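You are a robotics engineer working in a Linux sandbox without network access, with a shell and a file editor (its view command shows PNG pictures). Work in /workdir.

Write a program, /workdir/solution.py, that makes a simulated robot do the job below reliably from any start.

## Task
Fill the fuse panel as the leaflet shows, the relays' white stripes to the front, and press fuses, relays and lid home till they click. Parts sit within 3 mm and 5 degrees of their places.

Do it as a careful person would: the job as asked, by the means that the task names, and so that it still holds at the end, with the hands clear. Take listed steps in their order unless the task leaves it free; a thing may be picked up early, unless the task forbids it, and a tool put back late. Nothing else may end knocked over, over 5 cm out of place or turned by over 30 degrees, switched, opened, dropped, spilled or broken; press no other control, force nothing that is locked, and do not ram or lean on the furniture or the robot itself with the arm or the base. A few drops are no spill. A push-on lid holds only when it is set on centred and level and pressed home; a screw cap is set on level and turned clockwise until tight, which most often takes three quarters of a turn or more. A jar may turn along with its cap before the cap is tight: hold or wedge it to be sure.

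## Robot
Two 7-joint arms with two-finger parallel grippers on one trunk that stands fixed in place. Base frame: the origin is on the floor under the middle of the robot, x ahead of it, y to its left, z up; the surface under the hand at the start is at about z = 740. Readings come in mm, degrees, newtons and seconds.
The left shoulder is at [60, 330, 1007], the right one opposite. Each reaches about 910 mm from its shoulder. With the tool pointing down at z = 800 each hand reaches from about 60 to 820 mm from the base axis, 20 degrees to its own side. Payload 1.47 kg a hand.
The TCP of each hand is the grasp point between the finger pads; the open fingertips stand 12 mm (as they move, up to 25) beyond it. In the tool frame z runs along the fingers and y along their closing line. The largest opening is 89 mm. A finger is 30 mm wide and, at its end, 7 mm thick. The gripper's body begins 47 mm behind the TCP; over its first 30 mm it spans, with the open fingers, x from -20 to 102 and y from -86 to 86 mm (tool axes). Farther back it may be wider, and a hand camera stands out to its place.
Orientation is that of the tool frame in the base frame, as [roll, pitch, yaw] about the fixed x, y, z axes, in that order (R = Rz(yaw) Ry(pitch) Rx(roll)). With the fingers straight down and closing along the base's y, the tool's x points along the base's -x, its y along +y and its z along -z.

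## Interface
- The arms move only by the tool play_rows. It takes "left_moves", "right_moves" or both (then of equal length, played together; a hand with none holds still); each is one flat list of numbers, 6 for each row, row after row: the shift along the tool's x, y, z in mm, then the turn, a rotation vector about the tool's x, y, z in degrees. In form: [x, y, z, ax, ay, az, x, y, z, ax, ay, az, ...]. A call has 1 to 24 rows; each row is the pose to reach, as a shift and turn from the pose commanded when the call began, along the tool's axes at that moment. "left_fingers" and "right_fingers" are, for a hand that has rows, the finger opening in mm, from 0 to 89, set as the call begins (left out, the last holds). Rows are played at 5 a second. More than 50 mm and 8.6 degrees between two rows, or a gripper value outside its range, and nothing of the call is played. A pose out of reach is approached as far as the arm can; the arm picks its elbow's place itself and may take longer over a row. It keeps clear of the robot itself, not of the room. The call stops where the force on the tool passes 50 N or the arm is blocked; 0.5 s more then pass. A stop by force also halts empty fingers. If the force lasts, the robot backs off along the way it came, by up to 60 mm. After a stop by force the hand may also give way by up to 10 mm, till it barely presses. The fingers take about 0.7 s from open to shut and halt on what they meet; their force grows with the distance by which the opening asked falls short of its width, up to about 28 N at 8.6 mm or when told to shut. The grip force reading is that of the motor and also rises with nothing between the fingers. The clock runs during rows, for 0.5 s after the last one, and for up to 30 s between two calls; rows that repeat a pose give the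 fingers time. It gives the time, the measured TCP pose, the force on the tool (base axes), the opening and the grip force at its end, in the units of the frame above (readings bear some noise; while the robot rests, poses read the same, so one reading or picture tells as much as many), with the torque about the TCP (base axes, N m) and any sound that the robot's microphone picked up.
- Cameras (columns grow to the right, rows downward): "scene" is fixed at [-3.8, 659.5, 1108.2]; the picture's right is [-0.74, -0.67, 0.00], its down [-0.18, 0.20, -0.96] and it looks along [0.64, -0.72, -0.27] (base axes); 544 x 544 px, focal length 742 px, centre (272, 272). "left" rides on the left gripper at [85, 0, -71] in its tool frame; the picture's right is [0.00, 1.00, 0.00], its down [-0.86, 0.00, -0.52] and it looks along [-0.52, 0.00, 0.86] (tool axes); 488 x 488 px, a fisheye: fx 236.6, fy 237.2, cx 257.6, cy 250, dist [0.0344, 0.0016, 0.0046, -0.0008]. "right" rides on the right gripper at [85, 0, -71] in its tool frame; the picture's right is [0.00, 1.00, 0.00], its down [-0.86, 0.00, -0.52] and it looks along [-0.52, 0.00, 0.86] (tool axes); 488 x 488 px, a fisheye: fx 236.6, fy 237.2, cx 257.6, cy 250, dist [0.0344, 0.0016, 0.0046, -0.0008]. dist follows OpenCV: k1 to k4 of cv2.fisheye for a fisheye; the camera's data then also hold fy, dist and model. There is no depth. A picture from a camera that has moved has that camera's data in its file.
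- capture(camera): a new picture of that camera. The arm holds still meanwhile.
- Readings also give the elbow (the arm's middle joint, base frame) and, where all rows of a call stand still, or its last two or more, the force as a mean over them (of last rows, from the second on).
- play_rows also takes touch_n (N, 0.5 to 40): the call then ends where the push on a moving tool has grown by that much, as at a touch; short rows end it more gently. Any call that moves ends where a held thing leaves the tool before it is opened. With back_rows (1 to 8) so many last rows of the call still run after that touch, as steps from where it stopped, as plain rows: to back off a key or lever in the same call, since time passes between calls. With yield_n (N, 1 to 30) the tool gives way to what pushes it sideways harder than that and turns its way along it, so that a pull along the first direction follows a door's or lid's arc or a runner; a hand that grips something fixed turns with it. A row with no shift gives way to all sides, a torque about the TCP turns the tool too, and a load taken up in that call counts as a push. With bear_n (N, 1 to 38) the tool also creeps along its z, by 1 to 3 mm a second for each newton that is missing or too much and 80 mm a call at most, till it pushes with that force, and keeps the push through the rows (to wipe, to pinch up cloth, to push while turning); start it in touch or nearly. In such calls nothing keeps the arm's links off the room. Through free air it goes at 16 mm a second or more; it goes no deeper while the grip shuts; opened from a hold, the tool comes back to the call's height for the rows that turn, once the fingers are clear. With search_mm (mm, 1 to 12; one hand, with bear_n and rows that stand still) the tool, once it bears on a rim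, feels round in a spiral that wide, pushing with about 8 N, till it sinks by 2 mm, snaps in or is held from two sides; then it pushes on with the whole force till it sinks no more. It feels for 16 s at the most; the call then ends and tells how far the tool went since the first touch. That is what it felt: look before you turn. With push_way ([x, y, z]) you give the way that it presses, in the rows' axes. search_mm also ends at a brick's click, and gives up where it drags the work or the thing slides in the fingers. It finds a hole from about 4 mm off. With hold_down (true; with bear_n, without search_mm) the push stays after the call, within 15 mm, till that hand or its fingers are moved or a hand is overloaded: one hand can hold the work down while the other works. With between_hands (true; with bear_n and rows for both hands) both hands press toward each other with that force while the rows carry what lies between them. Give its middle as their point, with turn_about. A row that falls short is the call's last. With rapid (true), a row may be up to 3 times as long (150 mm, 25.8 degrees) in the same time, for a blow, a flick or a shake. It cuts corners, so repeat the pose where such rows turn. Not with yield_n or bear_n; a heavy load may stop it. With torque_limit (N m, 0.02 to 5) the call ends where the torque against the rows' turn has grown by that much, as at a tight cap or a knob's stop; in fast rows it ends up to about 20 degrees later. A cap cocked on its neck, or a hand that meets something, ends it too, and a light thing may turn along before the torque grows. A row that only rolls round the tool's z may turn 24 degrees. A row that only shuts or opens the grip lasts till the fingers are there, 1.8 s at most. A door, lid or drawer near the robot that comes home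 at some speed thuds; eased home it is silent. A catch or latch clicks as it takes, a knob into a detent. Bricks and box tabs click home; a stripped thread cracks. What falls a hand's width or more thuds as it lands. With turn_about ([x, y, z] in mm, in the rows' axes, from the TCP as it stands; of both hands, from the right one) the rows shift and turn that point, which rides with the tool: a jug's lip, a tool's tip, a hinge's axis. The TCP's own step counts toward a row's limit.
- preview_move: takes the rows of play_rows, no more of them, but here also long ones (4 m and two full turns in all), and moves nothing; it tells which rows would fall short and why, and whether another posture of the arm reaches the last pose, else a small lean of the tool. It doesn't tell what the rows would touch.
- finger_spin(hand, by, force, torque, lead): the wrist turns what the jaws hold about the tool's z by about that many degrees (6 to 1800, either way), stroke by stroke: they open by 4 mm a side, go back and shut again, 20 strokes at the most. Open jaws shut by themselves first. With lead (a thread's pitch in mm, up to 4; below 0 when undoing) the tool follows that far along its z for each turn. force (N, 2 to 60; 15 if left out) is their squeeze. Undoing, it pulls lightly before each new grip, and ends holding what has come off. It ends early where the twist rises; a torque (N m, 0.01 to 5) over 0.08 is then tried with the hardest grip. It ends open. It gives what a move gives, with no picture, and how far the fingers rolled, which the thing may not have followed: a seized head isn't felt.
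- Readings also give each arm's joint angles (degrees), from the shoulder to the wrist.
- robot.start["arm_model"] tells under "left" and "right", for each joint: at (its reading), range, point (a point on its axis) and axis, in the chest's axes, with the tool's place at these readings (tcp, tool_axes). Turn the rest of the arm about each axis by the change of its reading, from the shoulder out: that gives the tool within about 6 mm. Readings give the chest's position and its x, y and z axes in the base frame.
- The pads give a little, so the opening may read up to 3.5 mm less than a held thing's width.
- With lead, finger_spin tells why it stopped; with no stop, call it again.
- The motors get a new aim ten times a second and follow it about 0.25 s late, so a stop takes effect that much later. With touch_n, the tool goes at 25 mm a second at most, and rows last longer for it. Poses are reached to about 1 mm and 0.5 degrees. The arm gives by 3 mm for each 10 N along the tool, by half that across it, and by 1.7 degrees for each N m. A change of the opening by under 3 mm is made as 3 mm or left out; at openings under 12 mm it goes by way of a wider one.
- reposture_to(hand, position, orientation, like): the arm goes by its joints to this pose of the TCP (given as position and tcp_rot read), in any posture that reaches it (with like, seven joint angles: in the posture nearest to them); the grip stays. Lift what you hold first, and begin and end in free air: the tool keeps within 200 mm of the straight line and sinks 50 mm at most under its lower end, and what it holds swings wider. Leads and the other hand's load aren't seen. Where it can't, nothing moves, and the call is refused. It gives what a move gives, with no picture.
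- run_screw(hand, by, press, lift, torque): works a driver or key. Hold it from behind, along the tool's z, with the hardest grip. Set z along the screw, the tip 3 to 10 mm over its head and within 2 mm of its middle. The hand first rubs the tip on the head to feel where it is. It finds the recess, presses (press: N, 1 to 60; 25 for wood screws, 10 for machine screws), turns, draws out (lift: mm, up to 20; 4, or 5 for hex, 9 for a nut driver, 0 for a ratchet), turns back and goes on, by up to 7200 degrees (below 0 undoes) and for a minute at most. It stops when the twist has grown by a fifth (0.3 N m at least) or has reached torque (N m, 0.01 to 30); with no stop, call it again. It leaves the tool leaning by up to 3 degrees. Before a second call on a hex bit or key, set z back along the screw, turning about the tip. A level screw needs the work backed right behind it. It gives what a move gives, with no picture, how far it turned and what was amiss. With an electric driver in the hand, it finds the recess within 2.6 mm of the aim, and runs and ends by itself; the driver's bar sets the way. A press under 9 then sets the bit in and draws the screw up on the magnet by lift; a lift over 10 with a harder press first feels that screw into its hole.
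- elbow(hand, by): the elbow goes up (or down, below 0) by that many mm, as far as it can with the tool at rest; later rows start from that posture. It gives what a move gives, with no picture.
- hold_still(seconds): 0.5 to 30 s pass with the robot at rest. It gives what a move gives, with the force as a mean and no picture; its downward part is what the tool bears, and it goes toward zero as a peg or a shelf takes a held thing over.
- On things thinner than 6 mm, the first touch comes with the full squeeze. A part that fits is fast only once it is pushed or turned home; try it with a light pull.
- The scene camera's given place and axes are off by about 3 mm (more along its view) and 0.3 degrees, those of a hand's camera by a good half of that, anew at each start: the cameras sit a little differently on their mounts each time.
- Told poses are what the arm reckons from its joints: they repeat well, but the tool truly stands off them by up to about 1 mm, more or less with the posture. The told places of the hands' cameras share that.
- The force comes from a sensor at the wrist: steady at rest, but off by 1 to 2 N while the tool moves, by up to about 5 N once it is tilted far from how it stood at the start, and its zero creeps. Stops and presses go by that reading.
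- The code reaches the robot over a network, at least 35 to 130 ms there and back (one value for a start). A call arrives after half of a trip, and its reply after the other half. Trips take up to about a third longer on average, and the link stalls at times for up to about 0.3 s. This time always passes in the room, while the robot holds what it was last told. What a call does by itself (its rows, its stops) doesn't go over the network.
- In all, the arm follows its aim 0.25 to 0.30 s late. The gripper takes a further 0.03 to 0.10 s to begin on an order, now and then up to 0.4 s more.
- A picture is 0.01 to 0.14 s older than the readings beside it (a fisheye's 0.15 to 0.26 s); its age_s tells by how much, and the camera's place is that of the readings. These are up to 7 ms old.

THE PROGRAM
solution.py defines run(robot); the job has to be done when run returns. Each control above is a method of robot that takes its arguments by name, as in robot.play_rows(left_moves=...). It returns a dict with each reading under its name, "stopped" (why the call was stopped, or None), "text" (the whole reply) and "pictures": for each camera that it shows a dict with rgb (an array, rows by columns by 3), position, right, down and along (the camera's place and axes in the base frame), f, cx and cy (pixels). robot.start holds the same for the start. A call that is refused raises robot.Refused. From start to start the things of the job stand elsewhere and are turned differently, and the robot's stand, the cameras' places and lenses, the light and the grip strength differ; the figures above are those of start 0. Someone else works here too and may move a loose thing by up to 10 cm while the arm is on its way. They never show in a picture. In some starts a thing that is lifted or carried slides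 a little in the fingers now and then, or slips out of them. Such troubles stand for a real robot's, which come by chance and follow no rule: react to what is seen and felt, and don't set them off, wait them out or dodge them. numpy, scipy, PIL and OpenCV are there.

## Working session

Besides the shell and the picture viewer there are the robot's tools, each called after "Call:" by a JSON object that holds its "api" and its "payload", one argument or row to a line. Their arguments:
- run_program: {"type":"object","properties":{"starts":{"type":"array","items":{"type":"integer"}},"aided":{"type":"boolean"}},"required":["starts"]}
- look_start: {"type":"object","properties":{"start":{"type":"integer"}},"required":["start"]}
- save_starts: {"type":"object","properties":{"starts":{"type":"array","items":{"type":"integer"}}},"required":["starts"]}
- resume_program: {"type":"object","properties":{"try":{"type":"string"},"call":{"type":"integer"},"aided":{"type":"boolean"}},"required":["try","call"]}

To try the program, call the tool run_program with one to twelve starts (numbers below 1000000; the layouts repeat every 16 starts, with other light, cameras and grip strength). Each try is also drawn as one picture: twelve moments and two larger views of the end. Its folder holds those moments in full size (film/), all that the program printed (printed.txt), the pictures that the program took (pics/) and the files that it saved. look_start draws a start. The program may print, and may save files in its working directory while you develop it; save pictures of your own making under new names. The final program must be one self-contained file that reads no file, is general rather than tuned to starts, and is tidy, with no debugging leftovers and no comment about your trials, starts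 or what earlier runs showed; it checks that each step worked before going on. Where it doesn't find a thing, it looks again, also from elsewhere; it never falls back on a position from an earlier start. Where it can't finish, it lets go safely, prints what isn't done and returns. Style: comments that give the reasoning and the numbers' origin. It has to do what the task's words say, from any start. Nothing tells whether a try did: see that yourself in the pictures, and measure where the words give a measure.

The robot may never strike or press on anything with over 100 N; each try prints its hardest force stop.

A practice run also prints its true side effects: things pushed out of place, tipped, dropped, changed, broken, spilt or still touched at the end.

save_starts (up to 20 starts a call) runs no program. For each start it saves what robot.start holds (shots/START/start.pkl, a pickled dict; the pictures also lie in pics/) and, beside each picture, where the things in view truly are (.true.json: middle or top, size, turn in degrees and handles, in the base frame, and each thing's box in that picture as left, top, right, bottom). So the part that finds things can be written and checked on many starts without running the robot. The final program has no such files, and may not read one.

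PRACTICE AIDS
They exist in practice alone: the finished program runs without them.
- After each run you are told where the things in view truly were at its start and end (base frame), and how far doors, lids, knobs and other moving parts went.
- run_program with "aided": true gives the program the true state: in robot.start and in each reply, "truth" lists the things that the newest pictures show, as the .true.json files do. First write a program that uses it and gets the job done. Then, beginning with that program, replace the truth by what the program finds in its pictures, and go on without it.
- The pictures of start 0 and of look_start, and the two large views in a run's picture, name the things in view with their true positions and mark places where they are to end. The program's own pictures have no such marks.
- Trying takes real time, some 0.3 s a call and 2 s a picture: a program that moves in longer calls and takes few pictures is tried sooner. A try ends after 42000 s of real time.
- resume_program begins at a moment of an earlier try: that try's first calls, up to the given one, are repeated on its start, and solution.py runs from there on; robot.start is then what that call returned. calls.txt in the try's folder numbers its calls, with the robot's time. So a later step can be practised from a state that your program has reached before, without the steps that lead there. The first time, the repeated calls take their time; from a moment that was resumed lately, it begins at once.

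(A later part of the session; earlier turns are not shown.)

```bash
cd /workdir && cat src/60_job.py
```

```text
# ------------------------------------------------------------------ the job

# Where to try next after a miss, in a part's hops: most often it is off to the back
# or front, because one camera tells a held part's distance least well.
HOPS = ((0, 0), (0, 1), (0, -1), (1, 0), (-1, 0), (0, 2), (0, -2), (1, 1), (-1, -1), (1, -1), (-1, 1))
PUSH_N = 42.0        # fits take up to about 35 N, and a call stops at 50
STIFFNESS = 1.15     # N/mm, of the arm against a downward push


class Job:
    def __init__(self, robot):
        self.hands = [Hand(robot, "right"), Hand(robot, "left")]
        self.panel = None
        self.overview = []       # pictures of the whole workplace
        self.seated = []         # the parts that are home
        self.tried = []          # where it was found at each attempt
        self.lead = None         # where the part in work was last seen or let go

    def only(self, hand):
        """Make room for one hand."""
        for other in self.hands:
            if other is not hand:
                other.park()
        return hand

    # ---- looking

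    def look(self, hand, view, fingers=0):
        hand.travel(view, fingers)
        picture = hand.picture()
        for part in self.seated:
            picture.hide(part.hull(2))
        return picture

    def survey(self, number):
        """Picture the workplace: at first from high up, then from lower and from other places."""
        self.overview = []
        for hand in self.hands:
            self.only(hand)
            if number == 0:
                spots = [(610, -450), (610, -150)] if hand.side < 0 else [(610, 250), (610, 50)]
            else:
                across = (-560, -380, -200) if hand.side < 0 else (330, 150, -30)
                spots = [(x, y + 45 * (number - 1)) for x, way in ((480, 1), (720, -1)) for y in across[::way]]
            views = [hand.view(np.array([*spot, TABLE_Z]), 250 if number else 330) for spot in spots]
            self.overview += [self.look(hand, view) for view in views if view]

    def prepare(self):
        """Find the panel, and let each hand learn its camera's mount on it."""
        for number in range(3):
            self.survey(number)
            score, self.panel = max(map(search_panel, self.overview), key=lambda found: found[0])
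            if score > .35:
                break
        else:
            raise Trouble("the panel is nowhere to be seen")
        for hand in self.hands[::-1]:
            self.only(hand).panel = self.panel
            views = [hand.view(self.panel.p, 185, swing=swing, lean=lean)
                     for swing, lean in ((-45, 16), (0, 38), (0, 4), (45, 16))]
            hand.calibrate([self.look(hand, view) for view in views if view], self.panel)
            self.panel = hand.panel
            for picture in self.overview:
                if picture.hand is hand:
                    picture.remount(hand.mount)

    def find(self, kind, colour):
        """Look closely at each likely place; when none is left, survey anew and ask for less."""
        for number in range(4):
            if number:
                self.survey(number)
            places = [place for _, place in sightings(self.overview, kind, colour, self.panel, number > 0)]
            if self.lead is not None:
                places.insert(0, self.lead)
            best, least = None, .5 - .12 * number
            for sure, part in (found for place in places for found in self.inspect(kind, colour, place)):
                # What could not be taken twice is perhaps something else: it has to wait.
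                if sure > least and sum(np.linalg.norm(part.middle - spot) < 8 for spot in self.tried) < 2 + number:
                    best, least = part, sure
                if least > .9:
                    break
            if best:
                self.lead = best.middle
                self.tried.append(best.middle)
                return best
        raise NotFound("it is nowhere to be seen")

    def inspect(self, kind, colour, place):
        """Yield what parts of this sort lie at or near a place, each seen from several sides."""
        height, size = (230, 560) if kind == "lid" else (180, 320)
        hands = [hand for hand in self.hands if hand.view(place, height)]
        if not hands:
            return
        hand = self.only(min(hands, key=lambda hand: np.linalg.norm(place - hand.shoulder)))
        wide = self.look(hand, hand.view(place, height))
        spots = sightings([wide], kind, colour, self.panel, kind != "lid", (Pose(place, spin(-90)), size, size))
        spots.sort(key=lambda spot: np.linalg.norm(spot[1] - place) / 300 - spot[0])
        for _, spot in spots[:2]:
            above = hand.view(spot, height)
            beside = hand.view(spot, height - 15, 80 * hand.side) or hand.view(spot, height - 15, -80 * hand.side)
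            if not above or not beside:
                continue
            pictures = [wide if np.linalg.norm((spot - place)[:2]) < 50 else self.look(hand, above)]
            pictures.append(self.look(hand, beside))
            if kind == "relay":                  # a third side, in case the second is the lettered one
                near = np.linalg.norm((spot - hand.shoulder)[:2]) < 560
                pictures.append(self.look(hand, hand.view(spot, height - 15, 0, 70 if near else -90, 0,
                                                          0 if near else 16) or above))
            yield examine(pictures, kind, colour, spot, self.panel)

    # ---- handling

    def feasible(self, hand, pose):
        return hand.reaches(pose) and hand.reaches(hand.raised(pose))

    def pick(self, hand, part, grasp):
        """Take a part. It may have been moved meanwhile, so go in gently and look once more."""
        grip = GRIPS[part.kind]
        self.only(hand).travel(hand.raised(part.pose * grasp), grip.opening)
        for _ in range(3):
            goal = part.pose * grasp
            if hand.feel_down(hand.pose.p[2] - goal.p[2] - 3, 5, 4):
                raise Trouble("the fingers met something on the way down")
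            picture = hand.picture()
            pose, (outline, contrast) = search(part.shape, [picture], part.colour, part.pose, (3, 3, .3, 0, 0, 4))
            if contrast < .35 or (outline < .12 and part.colour in HUES):    # white turns grey in this shade
                raise Trouble("it is no longer where it was seen")
            part.pose = refine(part.shape, [picture], pose, part.pose, (2, 2, .3, 0, 0, 3))
            off = goal.inverse() * (part.pose * grasp)
            if abs(off.p[0]) < 2 and abs(off.p[1]) < 1.5 and abs(turn_vector(off.R)).max() < 4:
                break
            hand.move(hand.pose.moved(UP * 35), step=15)
            hand.move((part.pose * grasp).moved(UP * 38))
        if part.kind != "relay" and not part.upright:
            # A fallen fuse is so thin that the fingers have to feel for its floor.
            hand.feel_down(8, 1.5, 3)
            hand.play([hand.pose.moved(UP * 1.2)] * 2)
        else:
            hand.play([hand.pose.moved(-UP * (hand.pose.p[2] - goal.p[2]))] * 2)
        for picture in self.overview:
            picture.hide(part.hull(5))
        hand.grip(0)
        if abs(hand.width - grip.width) > 2.5:
            raise Trouble(f"the fingers shut to {hand.width:.1f} mm, not to {grip.width}")
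        # The pads centre the part between them and square it up.
        held = hand.pose.inverse() * part.pose
        planned = grasp.inverse()
        hand.load = part.placed(held.at(part.shape.middle) * [1, 0, 1], planned.R)
        hand.play([hand.pose.moved(UP * rise) for rise in (2, 5, 9, 14, 20, 28)])

    def measure(self, hand, loose):
        """See how the load sits in the fingers now: it can slide and pivot between the pads.

        One camera tells distance and pitch poorly, so the grasp tells those as long as that fits.
        """
        load, picture = hand.load, hand.picture()
        expected, axes = hand.pose * load.pose, spin(hand.pose.yaw)
        colour = load.colour if load.colour in HUES else "shaded"
        for spread, enough in ((TAKEN, 1.5), (SLID, .8))[loose:]:        # a good fit scores 2 to 3
            pose, scores = search(load.shape, [picture], colour, expected, spread, axes)
            if WEIGHTS @ scores > enough:
                load.pose = hand.pose.inverse() * refine(load.shape, [picture], pose, expected, spread, axes)
                return

    def put_down(self, hand, spot, axes):
        """Set the load down on the table with the tool's axes as given, and let go."""
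        load = hand.load
        goal = Pose([*(spot[:2] - (axes @ load.middle)[:2]), 0], axes)
        lowest = goal.at(np.vstack([load.hull(0), fingertips(hand.width)]))[:, 2].min()
        hand.travel(goal.moved(UP * (TABLE_Z + 40 - lowest)))
        start = hand.pose.p[2]
        touched = hand.feel_down(30, 5, 4) or hand.feel_down(33, 1.4, 3)
        if not touched or start - hand.pose.p[2] < 22:       # it may have slid down by 18 mm
            raise Trouble("the table is not where it should be set down")
        self.lead = hand.pose.at(load.middle)
        self.let_go(hand)

    def let_go(self, hand):
        opening, hand.load = GRIPS[hand.load.kind].opening, None
        hand.grip(opening)
        hand.rise()

    def free_spot(self, near, pictures, choices):
        """The nearest spot on the table and a choice, for which all poses are feasible and clear.

        choices(spot) yields (choice, [(hand, tool pose, opening), ...]).
        """
        spots = [np.array([x, y, TABLE_Z]) for x in range(430, 640, 35) for y in range(-540, 330, 35)]
        room = grid(70, 70, 10).reshape(-1, 3) + 12 * UP
        best = None
        for spot in sorted(spots, key=lambda spot: np.linalg.norm(spot - near)):
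            if blocked(room + spot, pictures):
                continue
            for choice, poses in choices(spot):
                if all(self.feasible(hand, pose) for hand, pose, _ in poses):
                    count = sum(blocked(pose.at(gripper_points(opening)), pictures) for _, pose, opening in poses)
                    if count == 0:
                        return spot, choice
                    if best is None or count < best[0]:
                        best = count, spot, choice
        if best is None or best[0] > 4:
            raise Trouble("there is no free place on the table to turn it")
        return best[1:]

    def look_round(self, hand, part):
        """New pictures of the table in front of a hand, to tell where there is room."""
        middle = np.clip(part.middle[1], -350, 120)
        views = [hand.view(np.array([530, middle + y, TABLE_Z]), 300, lean=4) for y in (-130, 130)]
        return [self.look(self.only(hand), view) for view in views if view]

    # ---- seating

    def home(self, kind, x, y, panel):
        return panel * Pose([x, y, GRIPS[kind].seat])

    def porch(self, hand, socket):
        """A pose in front of the panel, where the load shows against bare table."""
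        load, options = hand.load, []
        for x in (0, -60, 60, -120, 120):
            for y in (-150, -200):
                pose = hand.raised(self.panel * Pose([socket[0] + x, y, 0]) * load.pose.inverse())
                eye, corners = pose.at(CAMERA), pose.at(load.hull(6))
                behind = eye + (corners - eye) * (TABLE_Z + 15 - eye[2]) / (corners[:, 2:] - eye[2])
                options.append((not hand.reaches(pose), blocked(behind, self.overview), len(options), pose))
        return min(options)[-1]

    def press(self, hand, goal, start, entry, probe=PUSH_N):
        """Lower the tool from above a goal till something clicks, or holds out against it.

        The arm gives sideways under a push, which would pivot a part in the fingers, so each
        step makes up for that. What hasn't given way at the probing force is pushed no further.
        Gives the height of the first touch, and whether the thing went in.
        """
        hand.move(goal.moved(UP * start), step=10)
        hand.clicked, hand.tare = False, hand.force
        floor = PANEL_Z + .5 - goal.at(fingertips(hand.width))[:, 2].min()
        touch, anchor, yielded, last = None, None, np.zeros(2), 0
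        for _ in range(60):
            force, off = hand.force - hand.tare, hand.pose.p - goal.p
            touch = off[2] if touch is None and force[2] > 1.8 else touch
            anchor = off if anchor is None and force[2] > 8 else anchor
            inside = touch is not None and (off[2] < touch - .6 or off[2] < entry - 6)
            # The click comes 3 mm before home; with the tool much lower, the grip is only sliding.
            if (hand.clicked or hand.stopped or force[2] > (PUSH_N if inside else probe)
                    or off[2] < max(floor, min(touch or 0, 6) - 5.5)):
                break
            if touch is None:
                sideways = np.clip(-.6 * off[:2], -.6, .6) * (off[2] > entry + 2)
            else:
                # Yield to the funnel, then hold that place; and foresee what the next step needs.
                sideways = .27 * force[:2] + (0 if anchor is None else .7 * (anchor - off)[:2])
                sideways += (yielded + sideways) * np.clip(force[2] - last, 0, 2) / max(force[2], 5)
                yielded += sideways
            last = force[2]
            hand.play([hand.pose.moved([*sideways, -2.5 if touch is None and off[2] > entry + 5 else -1.7])])
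        if not hand.stopped:                     # take the push off the way it came on
            hand.play([hand.pose.moved([*-.8 * yielded, .85 * force[2] / STIFFNESS])] * 2)
        for _ in range(3):
            force = hand.force - hand.tare
            if force[2] < 2.5:
                break
            hand.play([hand.pose.moved([*.27 * force[:2], .7 * force[2] / STIFFNESS])])
        return touch, inside

    def resists(self, hand):
        """Whether the load holds out against a pull of 3 N."""
        hand.play([hand.pose.moved(UP * ((hand.force - hand.tare)[2] + 3.5) / STIFFNESS)] * 2)
        pull = -(hand.force - hand.tare)[2]
        hand.play([hand.pose.moved(-UP * max(pull, 0) / STIFFNESS)] * 2)
        return pull > 1.3

    def seat(self, hand, x, y, loose):
        """Bring the load to its socket, feel for the way in, and press it home."""
        load, grip = hand.load, GRIPS[hand.load.kind]
        for attempt in range(4):
            hand.travel(self.porch(hand, (x, y)))
            self.measure(hand, loose or attempt > 0)
            home = self.home(load.kind, x, y, hand.panel)
            hover = (home * load.pose.inverse()).moved(UP * (grip.entry + 14))
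            if not (-8 < lean_of(hover.R) < 60 and hand.reaches(hover)):
                raise Trouble("it has turned in the fingers")
            hand.travel(hover)
            # Seen from here, socket and load share the errors of the arm and of the camera.
            seen = load.kind != "lid" and fit_panel(hand.picture(), hand.panel)
            if seen:
                home = Pose(self.home(load.kind, x, y, seen).p, home.R)
            hops, start = list(HOPS), grip.entry + 11
            for number in range(len(HOPS)):
                goal = home * Pose([*np.multiply(hops.pop(0), grip.hop), 0]) * load.pose.inverse()
                touch, inside = self.press(hand, goal, start, grip.entry, grip.probe)
                # A fuse that isn't in would fall over when it is let go.
                if hand.clicked or inside and (load.kind not in HOLDERS or self.resists(hand)):
                    self.lead = home.at(load.shape.middle)
                    self.let_go(hand)
                    if not hand.clicked:
                        self.push_home(hand, load.kind, x, y)
                    self.seated.append(Part(load.kind, load.colour, home))
                    return
                hand.play([hand.pose.moved(UP * (goal.p[2] + start - hand.pose.p[2]))] * 2)
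                # A miss tells the load's height, and with that its distance from the camera.
                error, start = (-6 if touch is None else touch) - grip.entry, grip.entry + 5
                if abs(error) > 1.2 and load.kind != "lid":
                    sight = load.pose.p - CAMERA
                    load.pose = load.pose.moved(sight * error / -(hand.pose.R @ sight)[2])
                    hops = hops if number else list(HOPS)
                if inside or abs(error) > 5:     # it has moved in the fingers: look again
                    break
        raise Trouble("it does not find its way in")

    def push_home(self, holder, kind, x, y):
        """The grip gave way before the click: push on the part's top with the shut fingers."""
        def goal(hand, lean):
            # Their lowest corner is ahead of a narrow top, so the far one clears the relays.
            top = self.home(kind, x, y, hand.panel).at([0, 0, 64 if kind == "lid" else SHAPES[kind].height])
            axes = tool_axes(self.panel.yaw + 90, lean)
            return Pose(top - axes @ [-14 if kind == "relay" else -8, 0, finger_length(0)], axes)

        hand, lean = min(((hand, lean) for hand in self.hands for lean in (2, 6) + LEANS
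                          if self.feasible(hand, goal(hand, lean))),
                         key=lambda option: option[1] + 12 * (option[0] is not holder))
        start = GRIPS[kind].entry + 6
        self.only(hand).travel(goal(hand, lean).moved(UP * start), 0)
        for _ in range(2):
            self.press(hand, goal(hand, lean), start, 3)
            if hand.clicked:
                return hand.rise()
        raise Trouble("it does not click home")

    # ---- one part, from wherever it is to its place

    def cheapest(self, options):
        options = list(options)
        return min(options, key=lambda option: option[0])[1:] if options else None

    def in_the_way(self, part, grasp):
        return blocked((part.pose * grasp).at(gripper_points(GRIPS[part.kind].opening)), part.pictures)

    def direct_grasps(self, part, x, y):
        """Grasps of an upright part that also do for seating it, as (cost, hand, part, grasp)."""
        home = self.home(part.kind, x, y, self.panel)
        for hand in self.hands:
            for angle in (0,) if part.kind == "relay" else (0, 180):
                same = part.placed(part.middle, spin(angle) @ part.pose.R)
                for lean in LEANS:
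                    grasp = end_grasp(part.kind, lean)
                    if self.feasible(hand, same.pose * grasp) and self.feasible(hand, home * grasp):
                        _, camera, outward = hand.split(same.pose * grasp)
                        cost = lean + abs(camera - outward) / 20 + np.linalg.norm(same.middle - hand.shoulder) / 50
                        yield cost, hand, same, grasp
                        break

    def install(self, kind, colour, x, y):
        self.lead, self.tried = None, []
        for _ in range(12):
            try:
                part = self.find(kind, colour)
                direct = part.upright and self.cheapest(self.direct_grasps(part, x, y))
                if direct:
                    hand, part, grasp = direct
                    self.pick(hand, part, grasp)
                elif kind == "relay":
                    self.right_relay(part, x, y)
                    continue
                elif part.upright:
                    raise NotFound("no hand reaches both it and its place")
                else:
                    hand = self.raise_fuse(part, x, y)
                    if hand is None:
                        continue
                self.seat(hand, x, y, loose=not direct)
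                hand.unwind()
                return
            except NotFound:
                raise
            except Trouble as trouble:
                print(f"{colour} {kind}: {trouble}")
                self.recover()
        raise Trouble("too many attempts went wrong")

    def right_relay(self, relay, x, y):
        """One step towards a relay that stands with its stripe to the front."""
        opening, sideways = GRIPS["relay"].opening, relay.pose.R[2, 2] ** 2 < .5
        across = heading(relay.pose.R[:, 2 if sideways else 1])
        grasps = [(hand, relay_grasp(relay, across + angle, lean), angle, lean)
                  for hand in self.hands for angle in (0, 90, 180, 270) for lean in (TIP_FROM, 5, 15, 25, 35)]
        grasps = [option for option in grasps if self.feasible(option[0], relay.pose * option[1])]
        if not grasps:
            raise NotFound("no hand reaches it")
        nearest = min((option[0] for option in grasps), key=lambda hand: np.linalg.norm(relay.middle - hand.shoulder))
        relay.pictures = relay.pictures + self.look_round(nearest, relay)

        def cost(hand, grasp, angle, lean):
            # Pins between the pads would spoil the grip.
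            return (10 * self.in_the_way(relay, grasp) + abs(lean) / 3 + 5 * (hand is not nearest)
                    + 1000 * (sideways and angle % 180))

        tipping = [option for option in grasps if option[3] == TIP_FROM and relay.pose.R[2, 2] < .5
                   and not (sideways and option[2]) and not self.in_the_way(relay, option[1])]
        hand, grasp, angle, lean = min(tipping or [option for option in grasps if option[3] > 0],
                                       key=lambda option: cost(*option))

        def choices(spot):
            outward = heading(spot - hand.shoulder)
            for swing in (0, 30, -30, 60, -60) + (() if tipping else (90, -90, 120, -120)):
                axes = tool_axes(outward + swing, TIP_TO if tipping else lean)
                turned = axes @ grasp.R.T
                after = relay.placed(spot + UP * (24.6 if turned[2, 2] > .5 else 13.7), turned)
                poses = [(hand, after.pose * grasp, opening)]
                if turned[2, 2] < .5 and not tipping:
                    towards = heading(turned[:, 2]) if sideways else outward + swing
                    poses.append((hand, after.pose * relay_grasp(after, towards, TIP_FROM), opening))
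                elif not tipping and not any(self.direct_grasps(after, x, y)):
                    continue
                yield axes, poses

        spot, axes = self.free_spot(relay.middle, relay.pictures, choices)
        self.pick(hand, relay, grasp)
        self.put_down(hand, spot, axes)
        hand.unwind()

    def raise_fuse(self, fuse, x, y):
        """Take a lying fuse and pivot it upright in the fingers; gives the hand, if it got so far.

        No lean of the tool turns it by a full quarter with the fingers clear of the panel. So
        its blades are drawn over the back edge of a seated relay, and it turns between the pads.
        """
        towards, opening = heading(fuse.pose.R[:, 2]), GRIPS[fuse.kind].opening
        socket = self.home(fuse.kind, x, y, self.panel)
        able = [hand for hand in self.hands if self.feasible(hand, socket * end_grasp(fuse.kind, PIVOT_TO))]
        grasp = flat_grasp(fuse, towards)
        takers = [hand for hand in able if self.feasible(hand, fuse.pose * grasp)]
        if fuse.upturned or not takers:
            self.shift_fuse(fuse, able)
            return None
        hand = min(takers, key=lambda hand: np.linalg.norm(fuse.middle - hand.shoulder))
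        self.pick(hand, fuse, grasp)

        shape, axes = fuse.shape, tool_axes(self.panel.yaw + 90, PIVOT_LEAN)
        cap = hand.load.pose.at(UP * (shape.height - 1.5))
        length = shape.height + shape.pins - 1.2
        relay = SHAPES["relay"]
        edge = self.home("relay", *LEAFLET[1][2:], hand.panel) * Pose([0, relay.depth / 2, relay.height])
        before, after = np.radians([90 - PIVOT_LEAN, PIVOT_LEAN - PIVOT_TO])
        low = length * np.cos(before) - 5
        way = [(length * np.sin(before) + 4, low), (2, low + .15 * length),
               (-length * np.sin(after) - 3, length * np.cos(after) - .5)]
        poses = [Pose(edge.at([0, back, up]) - axes @ cap, axes) for back, up in way]
        hand.travel(poses[0])
        for pose in poses[1:]:
            hand.move(pose, step=3)
        hand.rise()
        upright = end_grasp(fuse.kind, PIVOT_TO).R.T
        hand.load.pose = Pose(cap - upright @ (UP * (shape.height - 1.5)), upright)
        return hand

    def shift_fuse(self, fuse, able):
        """Lay a fallen fuse down anew, so that one of these hands can take it from its cap's side."""
        across = heading(fuse.pose.R[:, 1 if fuse.upturned else 2])
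        grasps = [(hand, flat_grasp(fuse, across + angle)) for hand in self.hands for angle in (0, 180)]
        grasps = [(hand, grasp) for hand, grasp in grasps if self.feasible(hand, fuse.pose * grasp)]
        if not grasps:
            raise NotFound("no hand reaches it")
        hand, grasp = min(grasps, key=lambda option: np.linalg.norm(fuse.middle - option[0].shoulder))
        opening = GRIPS[fuse.kind].opening

        def choices(spot):
            for towards in range(-120, 121, 30):
                after = fuse.placed(spot + UP * fuse.shape.depth / 2, spin(towards + 90) @ LYING)
                # One that stood on its cap is let go aslant, and settles on its side.
                pose = Pose(spot + 28 * UP, tool_axes(towards, 55)) if fuse.upturned else after.pose * grasp
                for taker in able:
                    yield pose.R, [(hand, pose, opening), (taker, after.pose * flat_grasp(after, towards), opening)]

        spot, axes = self.free_spot(fuse.middle, self.look_round(hand, fuse), choices)
        self.pick(hand, fuse, grasp)
        self.put_down(hand, spot, axes)
        hand.unwind()

    def recover(self):
        """After a trouble: no load in the hands, and the fingers clear of everything."""
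        for hand in self.hands:
            def choices(spot):
                axes = tool_axes(heading(spot - hand.shoulder), np.clip(lean_of(hand.pose.R), 0, 55))
                yield axes, [(hand, Pose(spot + 35 * UP, axes), GRIPS[hand.load.kind].opening)]

            for attempt in range(4):
                try:
                    if hand.load and attempt < 3:
                        near = hand.pose.p - [60 * attempt, 0, 0]
                        self.put_down(hand, *self.free_spot(near, self.overview, choices))
                    if hand.lost_at is not None:
                        self.lead, hand.lost_at = np.append(hand.lost_at[:2], TABLE_Z + 20), None
                    elif hand.load or hand.pose.p[2] < CRUISE_Z - 20 and hand.width > 5:
                        hand.load = None
                        hand.grip(min(hand.width + 8, 89))
                    hand.rise()
                    hand.unwind()
                    break
                except (Trouble, hand.robot.Refused) as trouble:
                    print(f"While clearing the {hand.name} hand: {trouble}")


def run(robot):
    job = Job(robot)
    steps = LEAFLET + [("lid", "black", 0, 0)]
    try:
        job.prepare()
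        while steps:
            job.install(*steps[0])
            steps.pop(0)
    except (Trouble, robot.Refused) as trouble:
        print(f"Stopped: {trouble}. Not fitted:", ", ".join(f"{colour} {kind}" for kind, colour, *_ in steps))
    job.recover()
```

```bash
cd /workdir && cat src/30_panel.py src/40_colour.py src/42_shape.py
```

```text
# ------------------------------------------------------------------ the panel
# Panel and parts have x to the right, y to the back and z up. The panel's origin is
# the middle of its top. All sizes were measured in rectified close-up pictures.

PANEL_Z = 776.0
LEAFLET_BEHIND = 140.0     # from this far behind the panel's middle, the leaflet leans back

# The leaflet's steps 2 to 5, in its order: kind, colour, and the socket's x and y.
LEAFLET = (
    [("relay", colour, x, 30.3) for colour, x in (("grey", -66), ("black", 0), ("green", 66))]
    + [("maxi", "green", 75, -11.5), ("maxi", "blue", 75, -38.5)]
    + [("blade", colour, x, y)
       for y, colours in ((-11.5, ("red", "orange", "yellow", "blue")),
                          (-38.5, ("blue", "white", "red", "yellow")))
       for x, colour in zip((-83, -49, -15, 19), colours)])

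# The frame printed round a socket: half width, half depth, and the line's thickness.
# It is white round a relay and has the fuse's colour round a fuse.
FRAMES = {"blade": (11.45, 3.9, 2.2), "maxi": (16.65, 5.9, 2.4), "relay": (16.3, 16.2, 1.3)}
INKS = {"red": (200, 50, 45), "orange": (230, 140, 50), "yellow": (235, 205, 50),
        "blue": (55, 100, 190), "green": (50, 160, 70), "white": (235, 235, 235)}
# Mixes of R, G and B in which a frame stands out but the white text beside it doesn't.
INK_MIXES = {"red": (1, -.7, -.3), "orange": (.8, 0, -1), "yellow": (.3, .5, -1),
             "blue": (-.8, 0, 1), "green": (-.8, 1, -.2), "white": (.3, .4, .3)}


def search_panel(picture):
    """Match a drawing of the panel's top against the table; gives a score and a pose."""
    def features(rgb):
        red, green, blue = np.moveaxis(rgb, -1, 0)
        mixed = np.dstack([red - green, .35 * (red + green) - .7 * blue, .1 * (red + green + blue)])
        return cv2.GaussianBlur(mixed, (0, 0), 1)

    x, y, _ = np.moveaxis(grid(208, 108, .5), -1, 0)
    drawing = np.full(x.shape + (3,), 50, np.float32)
    for kind, colour, sx, sy in LEAFLET:
        width, depth, line = FRAMES[kind]
        on_frame = abs(np.maximum(abs(x - sx) - width, abs(y - sy) - depth)) < line / 2
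        drawing[on_frame] = INKS["white" if kind == "relay" else colour]
        if kind != "relay":                      # the caption, as a grey bar
            drawing[(abs(x - sx) < 13) & (abs(y - sy + depth + 5) < 2.2)] = 140
    drawing = features(cv2.resize(drawing, None, fx=.25, fy=.25, interpolation=cv2.INTER_AREA))

    found = []
    for yaw in range(-130, -49, 4):              # its front faces the robot, more or less
        area = Pose([650, -60, PANEL_Z], spin(yaw))
        match = cv2.matchTemplate(features(picture.plan(area, 900, 560, 2)), drawing,
                                  cv2.TM_CCOEFF_NORMED)
        _, score, _, spot = cv2.minMaxLoc(match)
        shift = (np.array(spot) - (np.array(match.shape[::-1]) - 1) / 2) * [2, -2]
        found.append((score, area * Pose([*shift, 0])))
    return max(found, key=lambda entry: entry[0])


def frame_pieces():
    """Short pieces of the printed frames: middles, normals, colour mixes, thicknesses."""
    pieces = []
    for kind, colour, x, y in LEAFLET:
        width, depth, line = FRAMES[kind]
        mix = INK_MIXES["white" if kind == "relay" else colour]
        for side in range(4):
            normal, along = level(90 * side), level(90 * side + 90)
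            out, half = (depth, width) if side % 2 else (width, depth)
            count = max(1, int(half // 4))
            for offset in 6 * (np.arange(count) - (count - 1) / 2):
                pieces.append(([x, y, 0] + out * normal + offset * along, normal, mix, line))
    return [np.array(column) for column in zip(*pieces)]


def fit_panel(picture, pose):
    """The panel's pose as this picture has it, from a guess good to 4 mm; or None.

    The middle of a printed line is not shifted by blur, so the fit is good to about
    a tenth of a pixel. Hidden pieces show no line and drop out.
    """
    middles, normals, mixes, lines = frame_pieces()
    along, index = np.cross(UP, normals), np.arange(len(middles))
    taps = np.linspace(-2.4, 2.4, 25) / (lines[:, None] / 2)
    ridge = (1 - taps ** 2) * np.exp(-taps ** 2 / 2)
    ridge = unit(ridge - ridge.mean(1, keepdims=True))
    for reach in (5, 2, 1.2):
        across = np.arange(-reach - 2.4, reach + 2.41, .2)
        points = (middles[:, None, None] + across[:, None, None] * normals[:, None, None]
                  + np.linspace(-2, 2, 5)[:, None] * along[:, None, None])
        profiles = np.einsum("ntsc,nc->nt", picture.sample(picture.project(pose.at(points))), mixes)
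        windows = np.lib.stride_tricks.sliding_window_view(profiles / 5, 25, 1)
        response = np.einsum("ntk,nk->nt", windows, ridge)
        best, fraction, peaked = peaks(response)
        strength = response[index, best]
        good = peaked & (strength > 25) & (strength > .7 * 5 * windows[index, best].std(1))
        if good.sum() < 25:
            return None
        seen = (middles + (across[12 + best] + .2 * fraction)[:, None] * normals)[good]
        pixels = picture.project(pose.at(seen))
        way = unit(picture.project(pose.at(seen + along[good])) - pixels)[:, ::-1] * [-1, 1]

        def misfit(change):
            tried = pose.moved(change[:3], change[3:])
            off = ((picture.project(tried.at(middles[good])) - pixels) * way).sum(1)
            return np.append(off, 10 * tried.R[:2, 2])      # the panel lies about level

        fit = least_squares(misfit, np.zeros(6), loss="cauchy", f_scale=.15 * reach)
        pose = pose.moved(fit.x[:3], fit.x[3:])
    return pose if (abs(fit.fun) < .3).sum() >= 22 else None


def peaks(curves):
    """For each row: its highest index, the fraction beyond it, and whether it is a peak."""
    index = np.arange(len(curves))
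    best = np.clip(curves.argmax(1), 1, curves.shape[1] - 2)
    before, top, after = (curves[index, best + step] for step in (-1, 0, 1))
    fraction = np.clip((before - after) / np.minimum(2 * (before + after) - 4 * top, -1e-6), -1, 1)
    return best, fraction, (top >= before) & (top >= after)



# ------------------------------------------------------------------ colours
# Colours are taken as log(R/G), log(B/G) and log(G), less those of the table in the same
# picture. That takes out the light, the camera's cast and its exposure.

NEUTRAL = np.array([-.07, .14])            # where white, grey and black plastic lie
# Hue about the neutral point and its tolerance (degrees); least saturation. The table has
# a saturation of 0.16 and the holders' wood 0.36, both at the hue of orange.
HUES = {"red": (0, 30, .25), "blue": (122, 42, .17), "green": (-147, 38, .2),
        "yellow": (-90, 13, .45), "orange": (-63, 13, .57)}


def ramp(value, zero, one):
    return np.clip((value - zero) / (one - zero), 0, 1)


def log_colours(rgb):
    red, green, blue = np.moveaxis(np.log(np.maximum(rgb, 0) + 6), -1, 0)
    return np.stack([red - green, blue - green, green], -1)


def relate_to_table(picture, known):
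    """Give a picture its colours and its bare table; returns the table's own colour.

    That is the median of what lies in the table's place and is like the known colour, if any.
    """
    colours = log_colours(cv2.GaussianBlur(picture.rgb, (0, 0), .6))
    pixels = picture.project(Pose([580, 0, TABLE_Z], spin(-90)).at(grid(1200, 440, 8)))
    seen = picture.sample(pixels, colours)[picture.sample(pixels, picture.clear) > .99]
    if known is not None:
        seen = seen[(abs(seen - known) < [.06, .08, .6]).all(1)]
    table = np.median(seen, 0) if len(seen) > 50 else known
    picture.colours = (colours - table).astype(np.float32)
    bare = (abs(picture.colours - [0, -.01, 0]) < [.07, .08, .6]).all(-1)
    picture.bare = cv2.medianBlur(bare.astype(np.float32), 3) * picture.clear
    return table


def likeness(picture, colour):
    """For each pixel, from 0 to 1, how like a part of this colour it is; NaN on the gripper."""
    tint = picture.colours[..., :2] - NEUTRAL
    light = picture.colours[..., 2]
    saturation = np.linalg.norm(tint, axis=-1)
    if colour in HUES:
        hue, tolerance, least = HUES[colour]
        off = abs(wrap(np.degrees(np.arctan2(tint[..., 1], tint[..., 0])) - hue))
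        like = (ramp(saturation, least - .08, least + .08)
                * ramp(off, 1.25 * tolerance, .75 * tolerance))
    elif colour == "shaded":     # between the fingers, even white is just a darker table
        like = ramp(light, -.1, -.45)
    else:
        # The table's coolness is -0.21, its shadows' less; a grey side's -0.15, a top's 0.
        coolness, plain = tint[..., 1] - tint[..., 0], ramp(saturation, .32, .22)
        if colour == "white":
            like = plain * ramp(coolness, -.18, -.1) * ramp(light, -.4, -.1)
        else:
            like = plain * np.maximum(ramp(coolness, -.2, -.12), ramp(light, -.7, -1))
    return np.where(picture.clear > .5, like, np.nan).astype(np.float32)


# ------------------------------------------------------------------ shapes

class Shape:
    """A part's body as a tapering block, with its origin in the middle of its underside.

    foot and top are (width, depth); pins is the length of what sticks out below.
    marks are further straight edges, each as its two ends.
    """

    def __init__(self, foot, top, height, pins, marks=()):
        self.width, self.depth = top
        self.height, self.pins = height, pins
        self.middle = UP * height / 2
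        corners = np.array([[x * width / 2, y * depth / 2, z]
                            for (width, depth), z in ((foot, 0), (top, height))
                            for x, y in ((-1, -1), (1, -1), (1, 1), (-1, 1))])
        self.corners = corners
        # Points on each face, off its middle and its rim, where no lettering is.
        quads = corners[[[i, (i + 1) % 4, (i + 1) % 4 + 4, i + 4] for i in range(4)] + [[0, 1, 2, 3], [4, 5, 6, 7]]]
        self.patches = .6 * quads + .4 * quads.mean(1, keepdims=True)
        sides = [np.cross(corners[(i + 1) % 4] - corners[i], corners[i + 4] - corners[i])
                 for i in range(4)]
        self.normals = unit(np.array(sides + [-UP, UP]))
        self.offsets = (self.normals * corners[[0, 1, 2, 3, 0, 4]]).sum(1)
        ends, faces = [], []
        for i in range(4):
            after, before = (i + 1) % 4, (i - 1) % 4
            ends += [corners[[i, after]], corners[[i + 4, after + 4]], corners[[i, i + 4]]]
            faces += [(i, 4), (i, 5), (i, before)]
        self.faces = np.array(faces)             # the two that meet in each of the 12 edges
        self.ends = np.array(ends + list(marks), float)

    def scores(self, places, axes, picture, image, reach):
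        """For many poses: the step in likeness across the outline, and the edges' contrast.

        The image holds the likeness and the three log colours. Both scores go up to about 1.
        """
        eye = np.einsum("nij,ni->nj", axes, picture.pose.p - places)
        middles, spans = self.ends[:12].mean(1), self.ends[:12, 1] - self.ends[:12, 0]
        facing = (eye @ self.normals.T - self.offsets) / np.linalg.norm(eye, axis=1, keepdims=True)
        facing = facing[:, self.faces]
        across = np.cross(spans, unit(eye[:, None] - middles))
        sense = np.where((across * self.normals[self.faces].sum(1)).sum(-1, keepdims=True) < 0, -1, 1)
        on_edge = middles[:, None] + np.linspace(-.39, .39, 4)[:, None] * spans[:, None]
        points = on_edge[:, :, None] + (sense * unit(across))[:, :, None, None] * [[-reach], [reach]]
        points = points.reshape(len(places), -1, 3) @ axes.swapaxes(1, 2) + places[:, None]
        values = picture.sample(picture.project(points), image).reshape(-1, 12, 4, 2, 4)
        step = values[..., 0, :] - values[..., 1, :]
        seen = np.isfinite(step[..., 0]).mean(-1)
        # A true edge steps the same way all along it, by 0.2 to 1; soft shadows give 0.1.
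        contrast = seen * np.tanh(2 * np.linalg.norm(step[..., 1:].mean(2), axis=-1))
        length = np.linalg.norm(across, axis=-1)
        outline = length * (facing.prod(-1) < 0)
        inner = length * ramp(facing.min(-1), .1, .35)       # unless it merges with the outline
        total = (outline * (.25 + .75 * seen)).sum(1)        # what the gripper hides counts little
        return ((outline * np.nan_to_num(step[..., 0]).mean(-1)).sum(1) / total,
                ((outline + inner) * contrast).sum(1) / total)

    def shows(self, points, eye):
        """Whether the lines from these points to the eye miss the body."""
        rate = unit(eye - points) @ self.normals.T
        meet = (self.offsets - .15 - points @ self.normals.T) / np.where(rate == 0, 1e-9, rate)
        enters = np.where(rate < 0, meet, 0).max(-1)
        return enters > np.where(rate >= 0, meet, np.inf).min(-1)


def blade_tips(middle, width, length):
    return [[(side * middle + end * width / 2, 0, -length) for end in (-1, 1)] for side in (-1, 1)]


STRIPE = [(-11.3, -12, 26.2), (11.3, -12, 26.2), (11.3, -8, 26.2), (-11.3, -8, 26.2)]
SHAPES = {
    "relay": Shape((27.4, 27.4), (27.4, 27.4), 26.2, 11.5,
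                   [(STRIPE[i - 1], STRIPE[i]) for i in range(4)]),
    "maxi": Shape((28.2, 6.2), (29.2, 8.9), 21.5, 12.6, blade_tips(8, 8.2, 12.6)),
    "blade": Shape((18.1, 3.5), (19.1, 5.1), 12.3, 6.5, blade_tips(4.65, 5.2, 6.5)),
    "lid": Shape((217, 119), (217, 119), 45, 0)}


WEIGHTS = np.array([1, 2])     # of the two scores: a glaring or shaded face has edges but no colour


def search(shape, pictures, colour, guess, spread, axes=np.eye(3), count=400):
    """The pose near a guess that fits colour and edges best, and its two scores.

    spread is the guess's uncertainty: shifts along these axes (mm) and turns of the body
    about them (degrees). Each round draws poses round the best tenth of the last.
    """
    spread, middle = np.array(spread, float), guess.at(shape.middle)
    images = []
    for picture in pictures:
        # Fill in lettering and stripe, which are up to a fifth of the body wide.
        size = int(shape.depth / 5 * picture.focal[0] / np.linalg.norm(middle - picture.pose.p))
        like = likeness(picture, colour)
        filled = cv2.morphologyEx(np.nan_to_num(like), cv2.MORPH_CLOSE, np.ones((size | 1, size | 1)))
        images.append(np.dstack([np.maximum(like, filled), picture.colours]))
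    random = np.random.default_rng(0)
    best = random.normal(size=(count, 6)) * spread
    drawn = best
    for reach in np.geomspace(min(.4 * shape.depth, 2 * spread[0] - 2.5, 10), .9, 8):
        turns = turn(drawn[:, 3:] @ axes.T) @ guess.R
        places = middle + drawn[:, :3] @ axes.T - turns @ shape.middle
        scores = np.mean([shape.scores(places, turns, picture, image, reach)
                          for picture, image in zip(pictures, images)], 0)
        order = np.argsort(.03 * ((drawn / (spread + 1e-6)) ** 2).sum(1) - WEIGHTS @ scores)
        best = drawn[order[:count // 12]]
        drawn = best[random.integers(len(best) // 2, size=count // 2)]
        drawn += random.normal(size=drawn.shape) * np.minimum(.6 * best.std(0) + .03 * spread, spread)
        drawn[:2] = best[0], np.zeros(6)
    return Pose(places[order[0]], turns[order[0]]), scores[:, order[0]]


def refine(shape, pictures, pose, prior, spread, axes=np.eye(3)):
    """Fit the shape's edges to the pictures' own, to a fraction of a pixel.

    The fit is drawn towards a prior pose that is good to spread (as in search).
    """
    spread = np.maximum(spread, 1e-3)
    spans = shape.ends[:, 1] - shape.ends[:, 0]
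    # Each edge counts as two halves, so that its direction tells too.
    middles = np.concatenate([shape.ends.mean(1) + end * spans for end in (-.21, .21)])
    spans = np.concatenate([spans, spans]) * .18
    offsets = np.arange(-3.2, 3.21, .2)
    slope = np.linspace(-1, 1, 9)

    def posed(x):
        turned = turn(axes @ (x[3:] * spread[3:])) @ prior.R
        return Pose(prior.at(shape.middle) + axes @ (x[:3] * spread[:3]) - turned @ shape.middle, turned)

    x = np.append((pose.at(shape.middle) - prior.at(shape.middle)) @ axes,
                  turn_vector(pose.R @ prior.R.T) @ axes) / spread
    for _ in range(2):
        seen = []
        for picture in pictures:
            pixels = picture.project(pose.at(middles[:, None] + np.linspace(-1, 1, 5)[:, None] * spans[:, None]))
            along = pixels[:, -1] - pixels[:, 0]
            normals = unit(along)[:, ::-1] * [-1, 1]
            profiles = picture.sample(pixels[:, None] + offsets[:, None, None] * normals[:, None, None]).mean(2)
            windows = np.lib.stride_tricks.sliding_window_view(profiles, len(slope), 1)
            contrast = np.linalg.norm(windows @ slope, axis=-1)
            best, fraction, peaked = peaks(contrast)
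            found = pixels[:, 2] + (offsets[4 + best] + .2 * fraction)[:, None] * normals
            strength = contrast.max(1) / (profiles.mean((1, 2)) + 20)
            good = (peaked & shape.shows(middles, pose.inverse().at(picture.pose.p))
                    & (picture.sample(pixels[:, 2], picture.clear) > .5))
            # A long and strong edge is good to 0.3 pixels.
            weight = good * ramp(strength, .15, .8) * ramp(np.linalg.norm(along, axis=1), 0, 8) / .3
            seen.append((picture, found, normals * weight[:, None]))

        def misfit(x):
            points = posed(x).at(middles)
            edges = np.concatenate([((picture.project(points) - found) * normals).sum(1)
                                    for picture, found, normals in seen])
            return np.append(x, np.sign(edges) * 1.5 * np.sqrt(np.log1p((edges / 1.5) ** 2)))

        x = least_squares(misfit, x, max_nfev=15).x
        pose = posed(x)
    return pose
```

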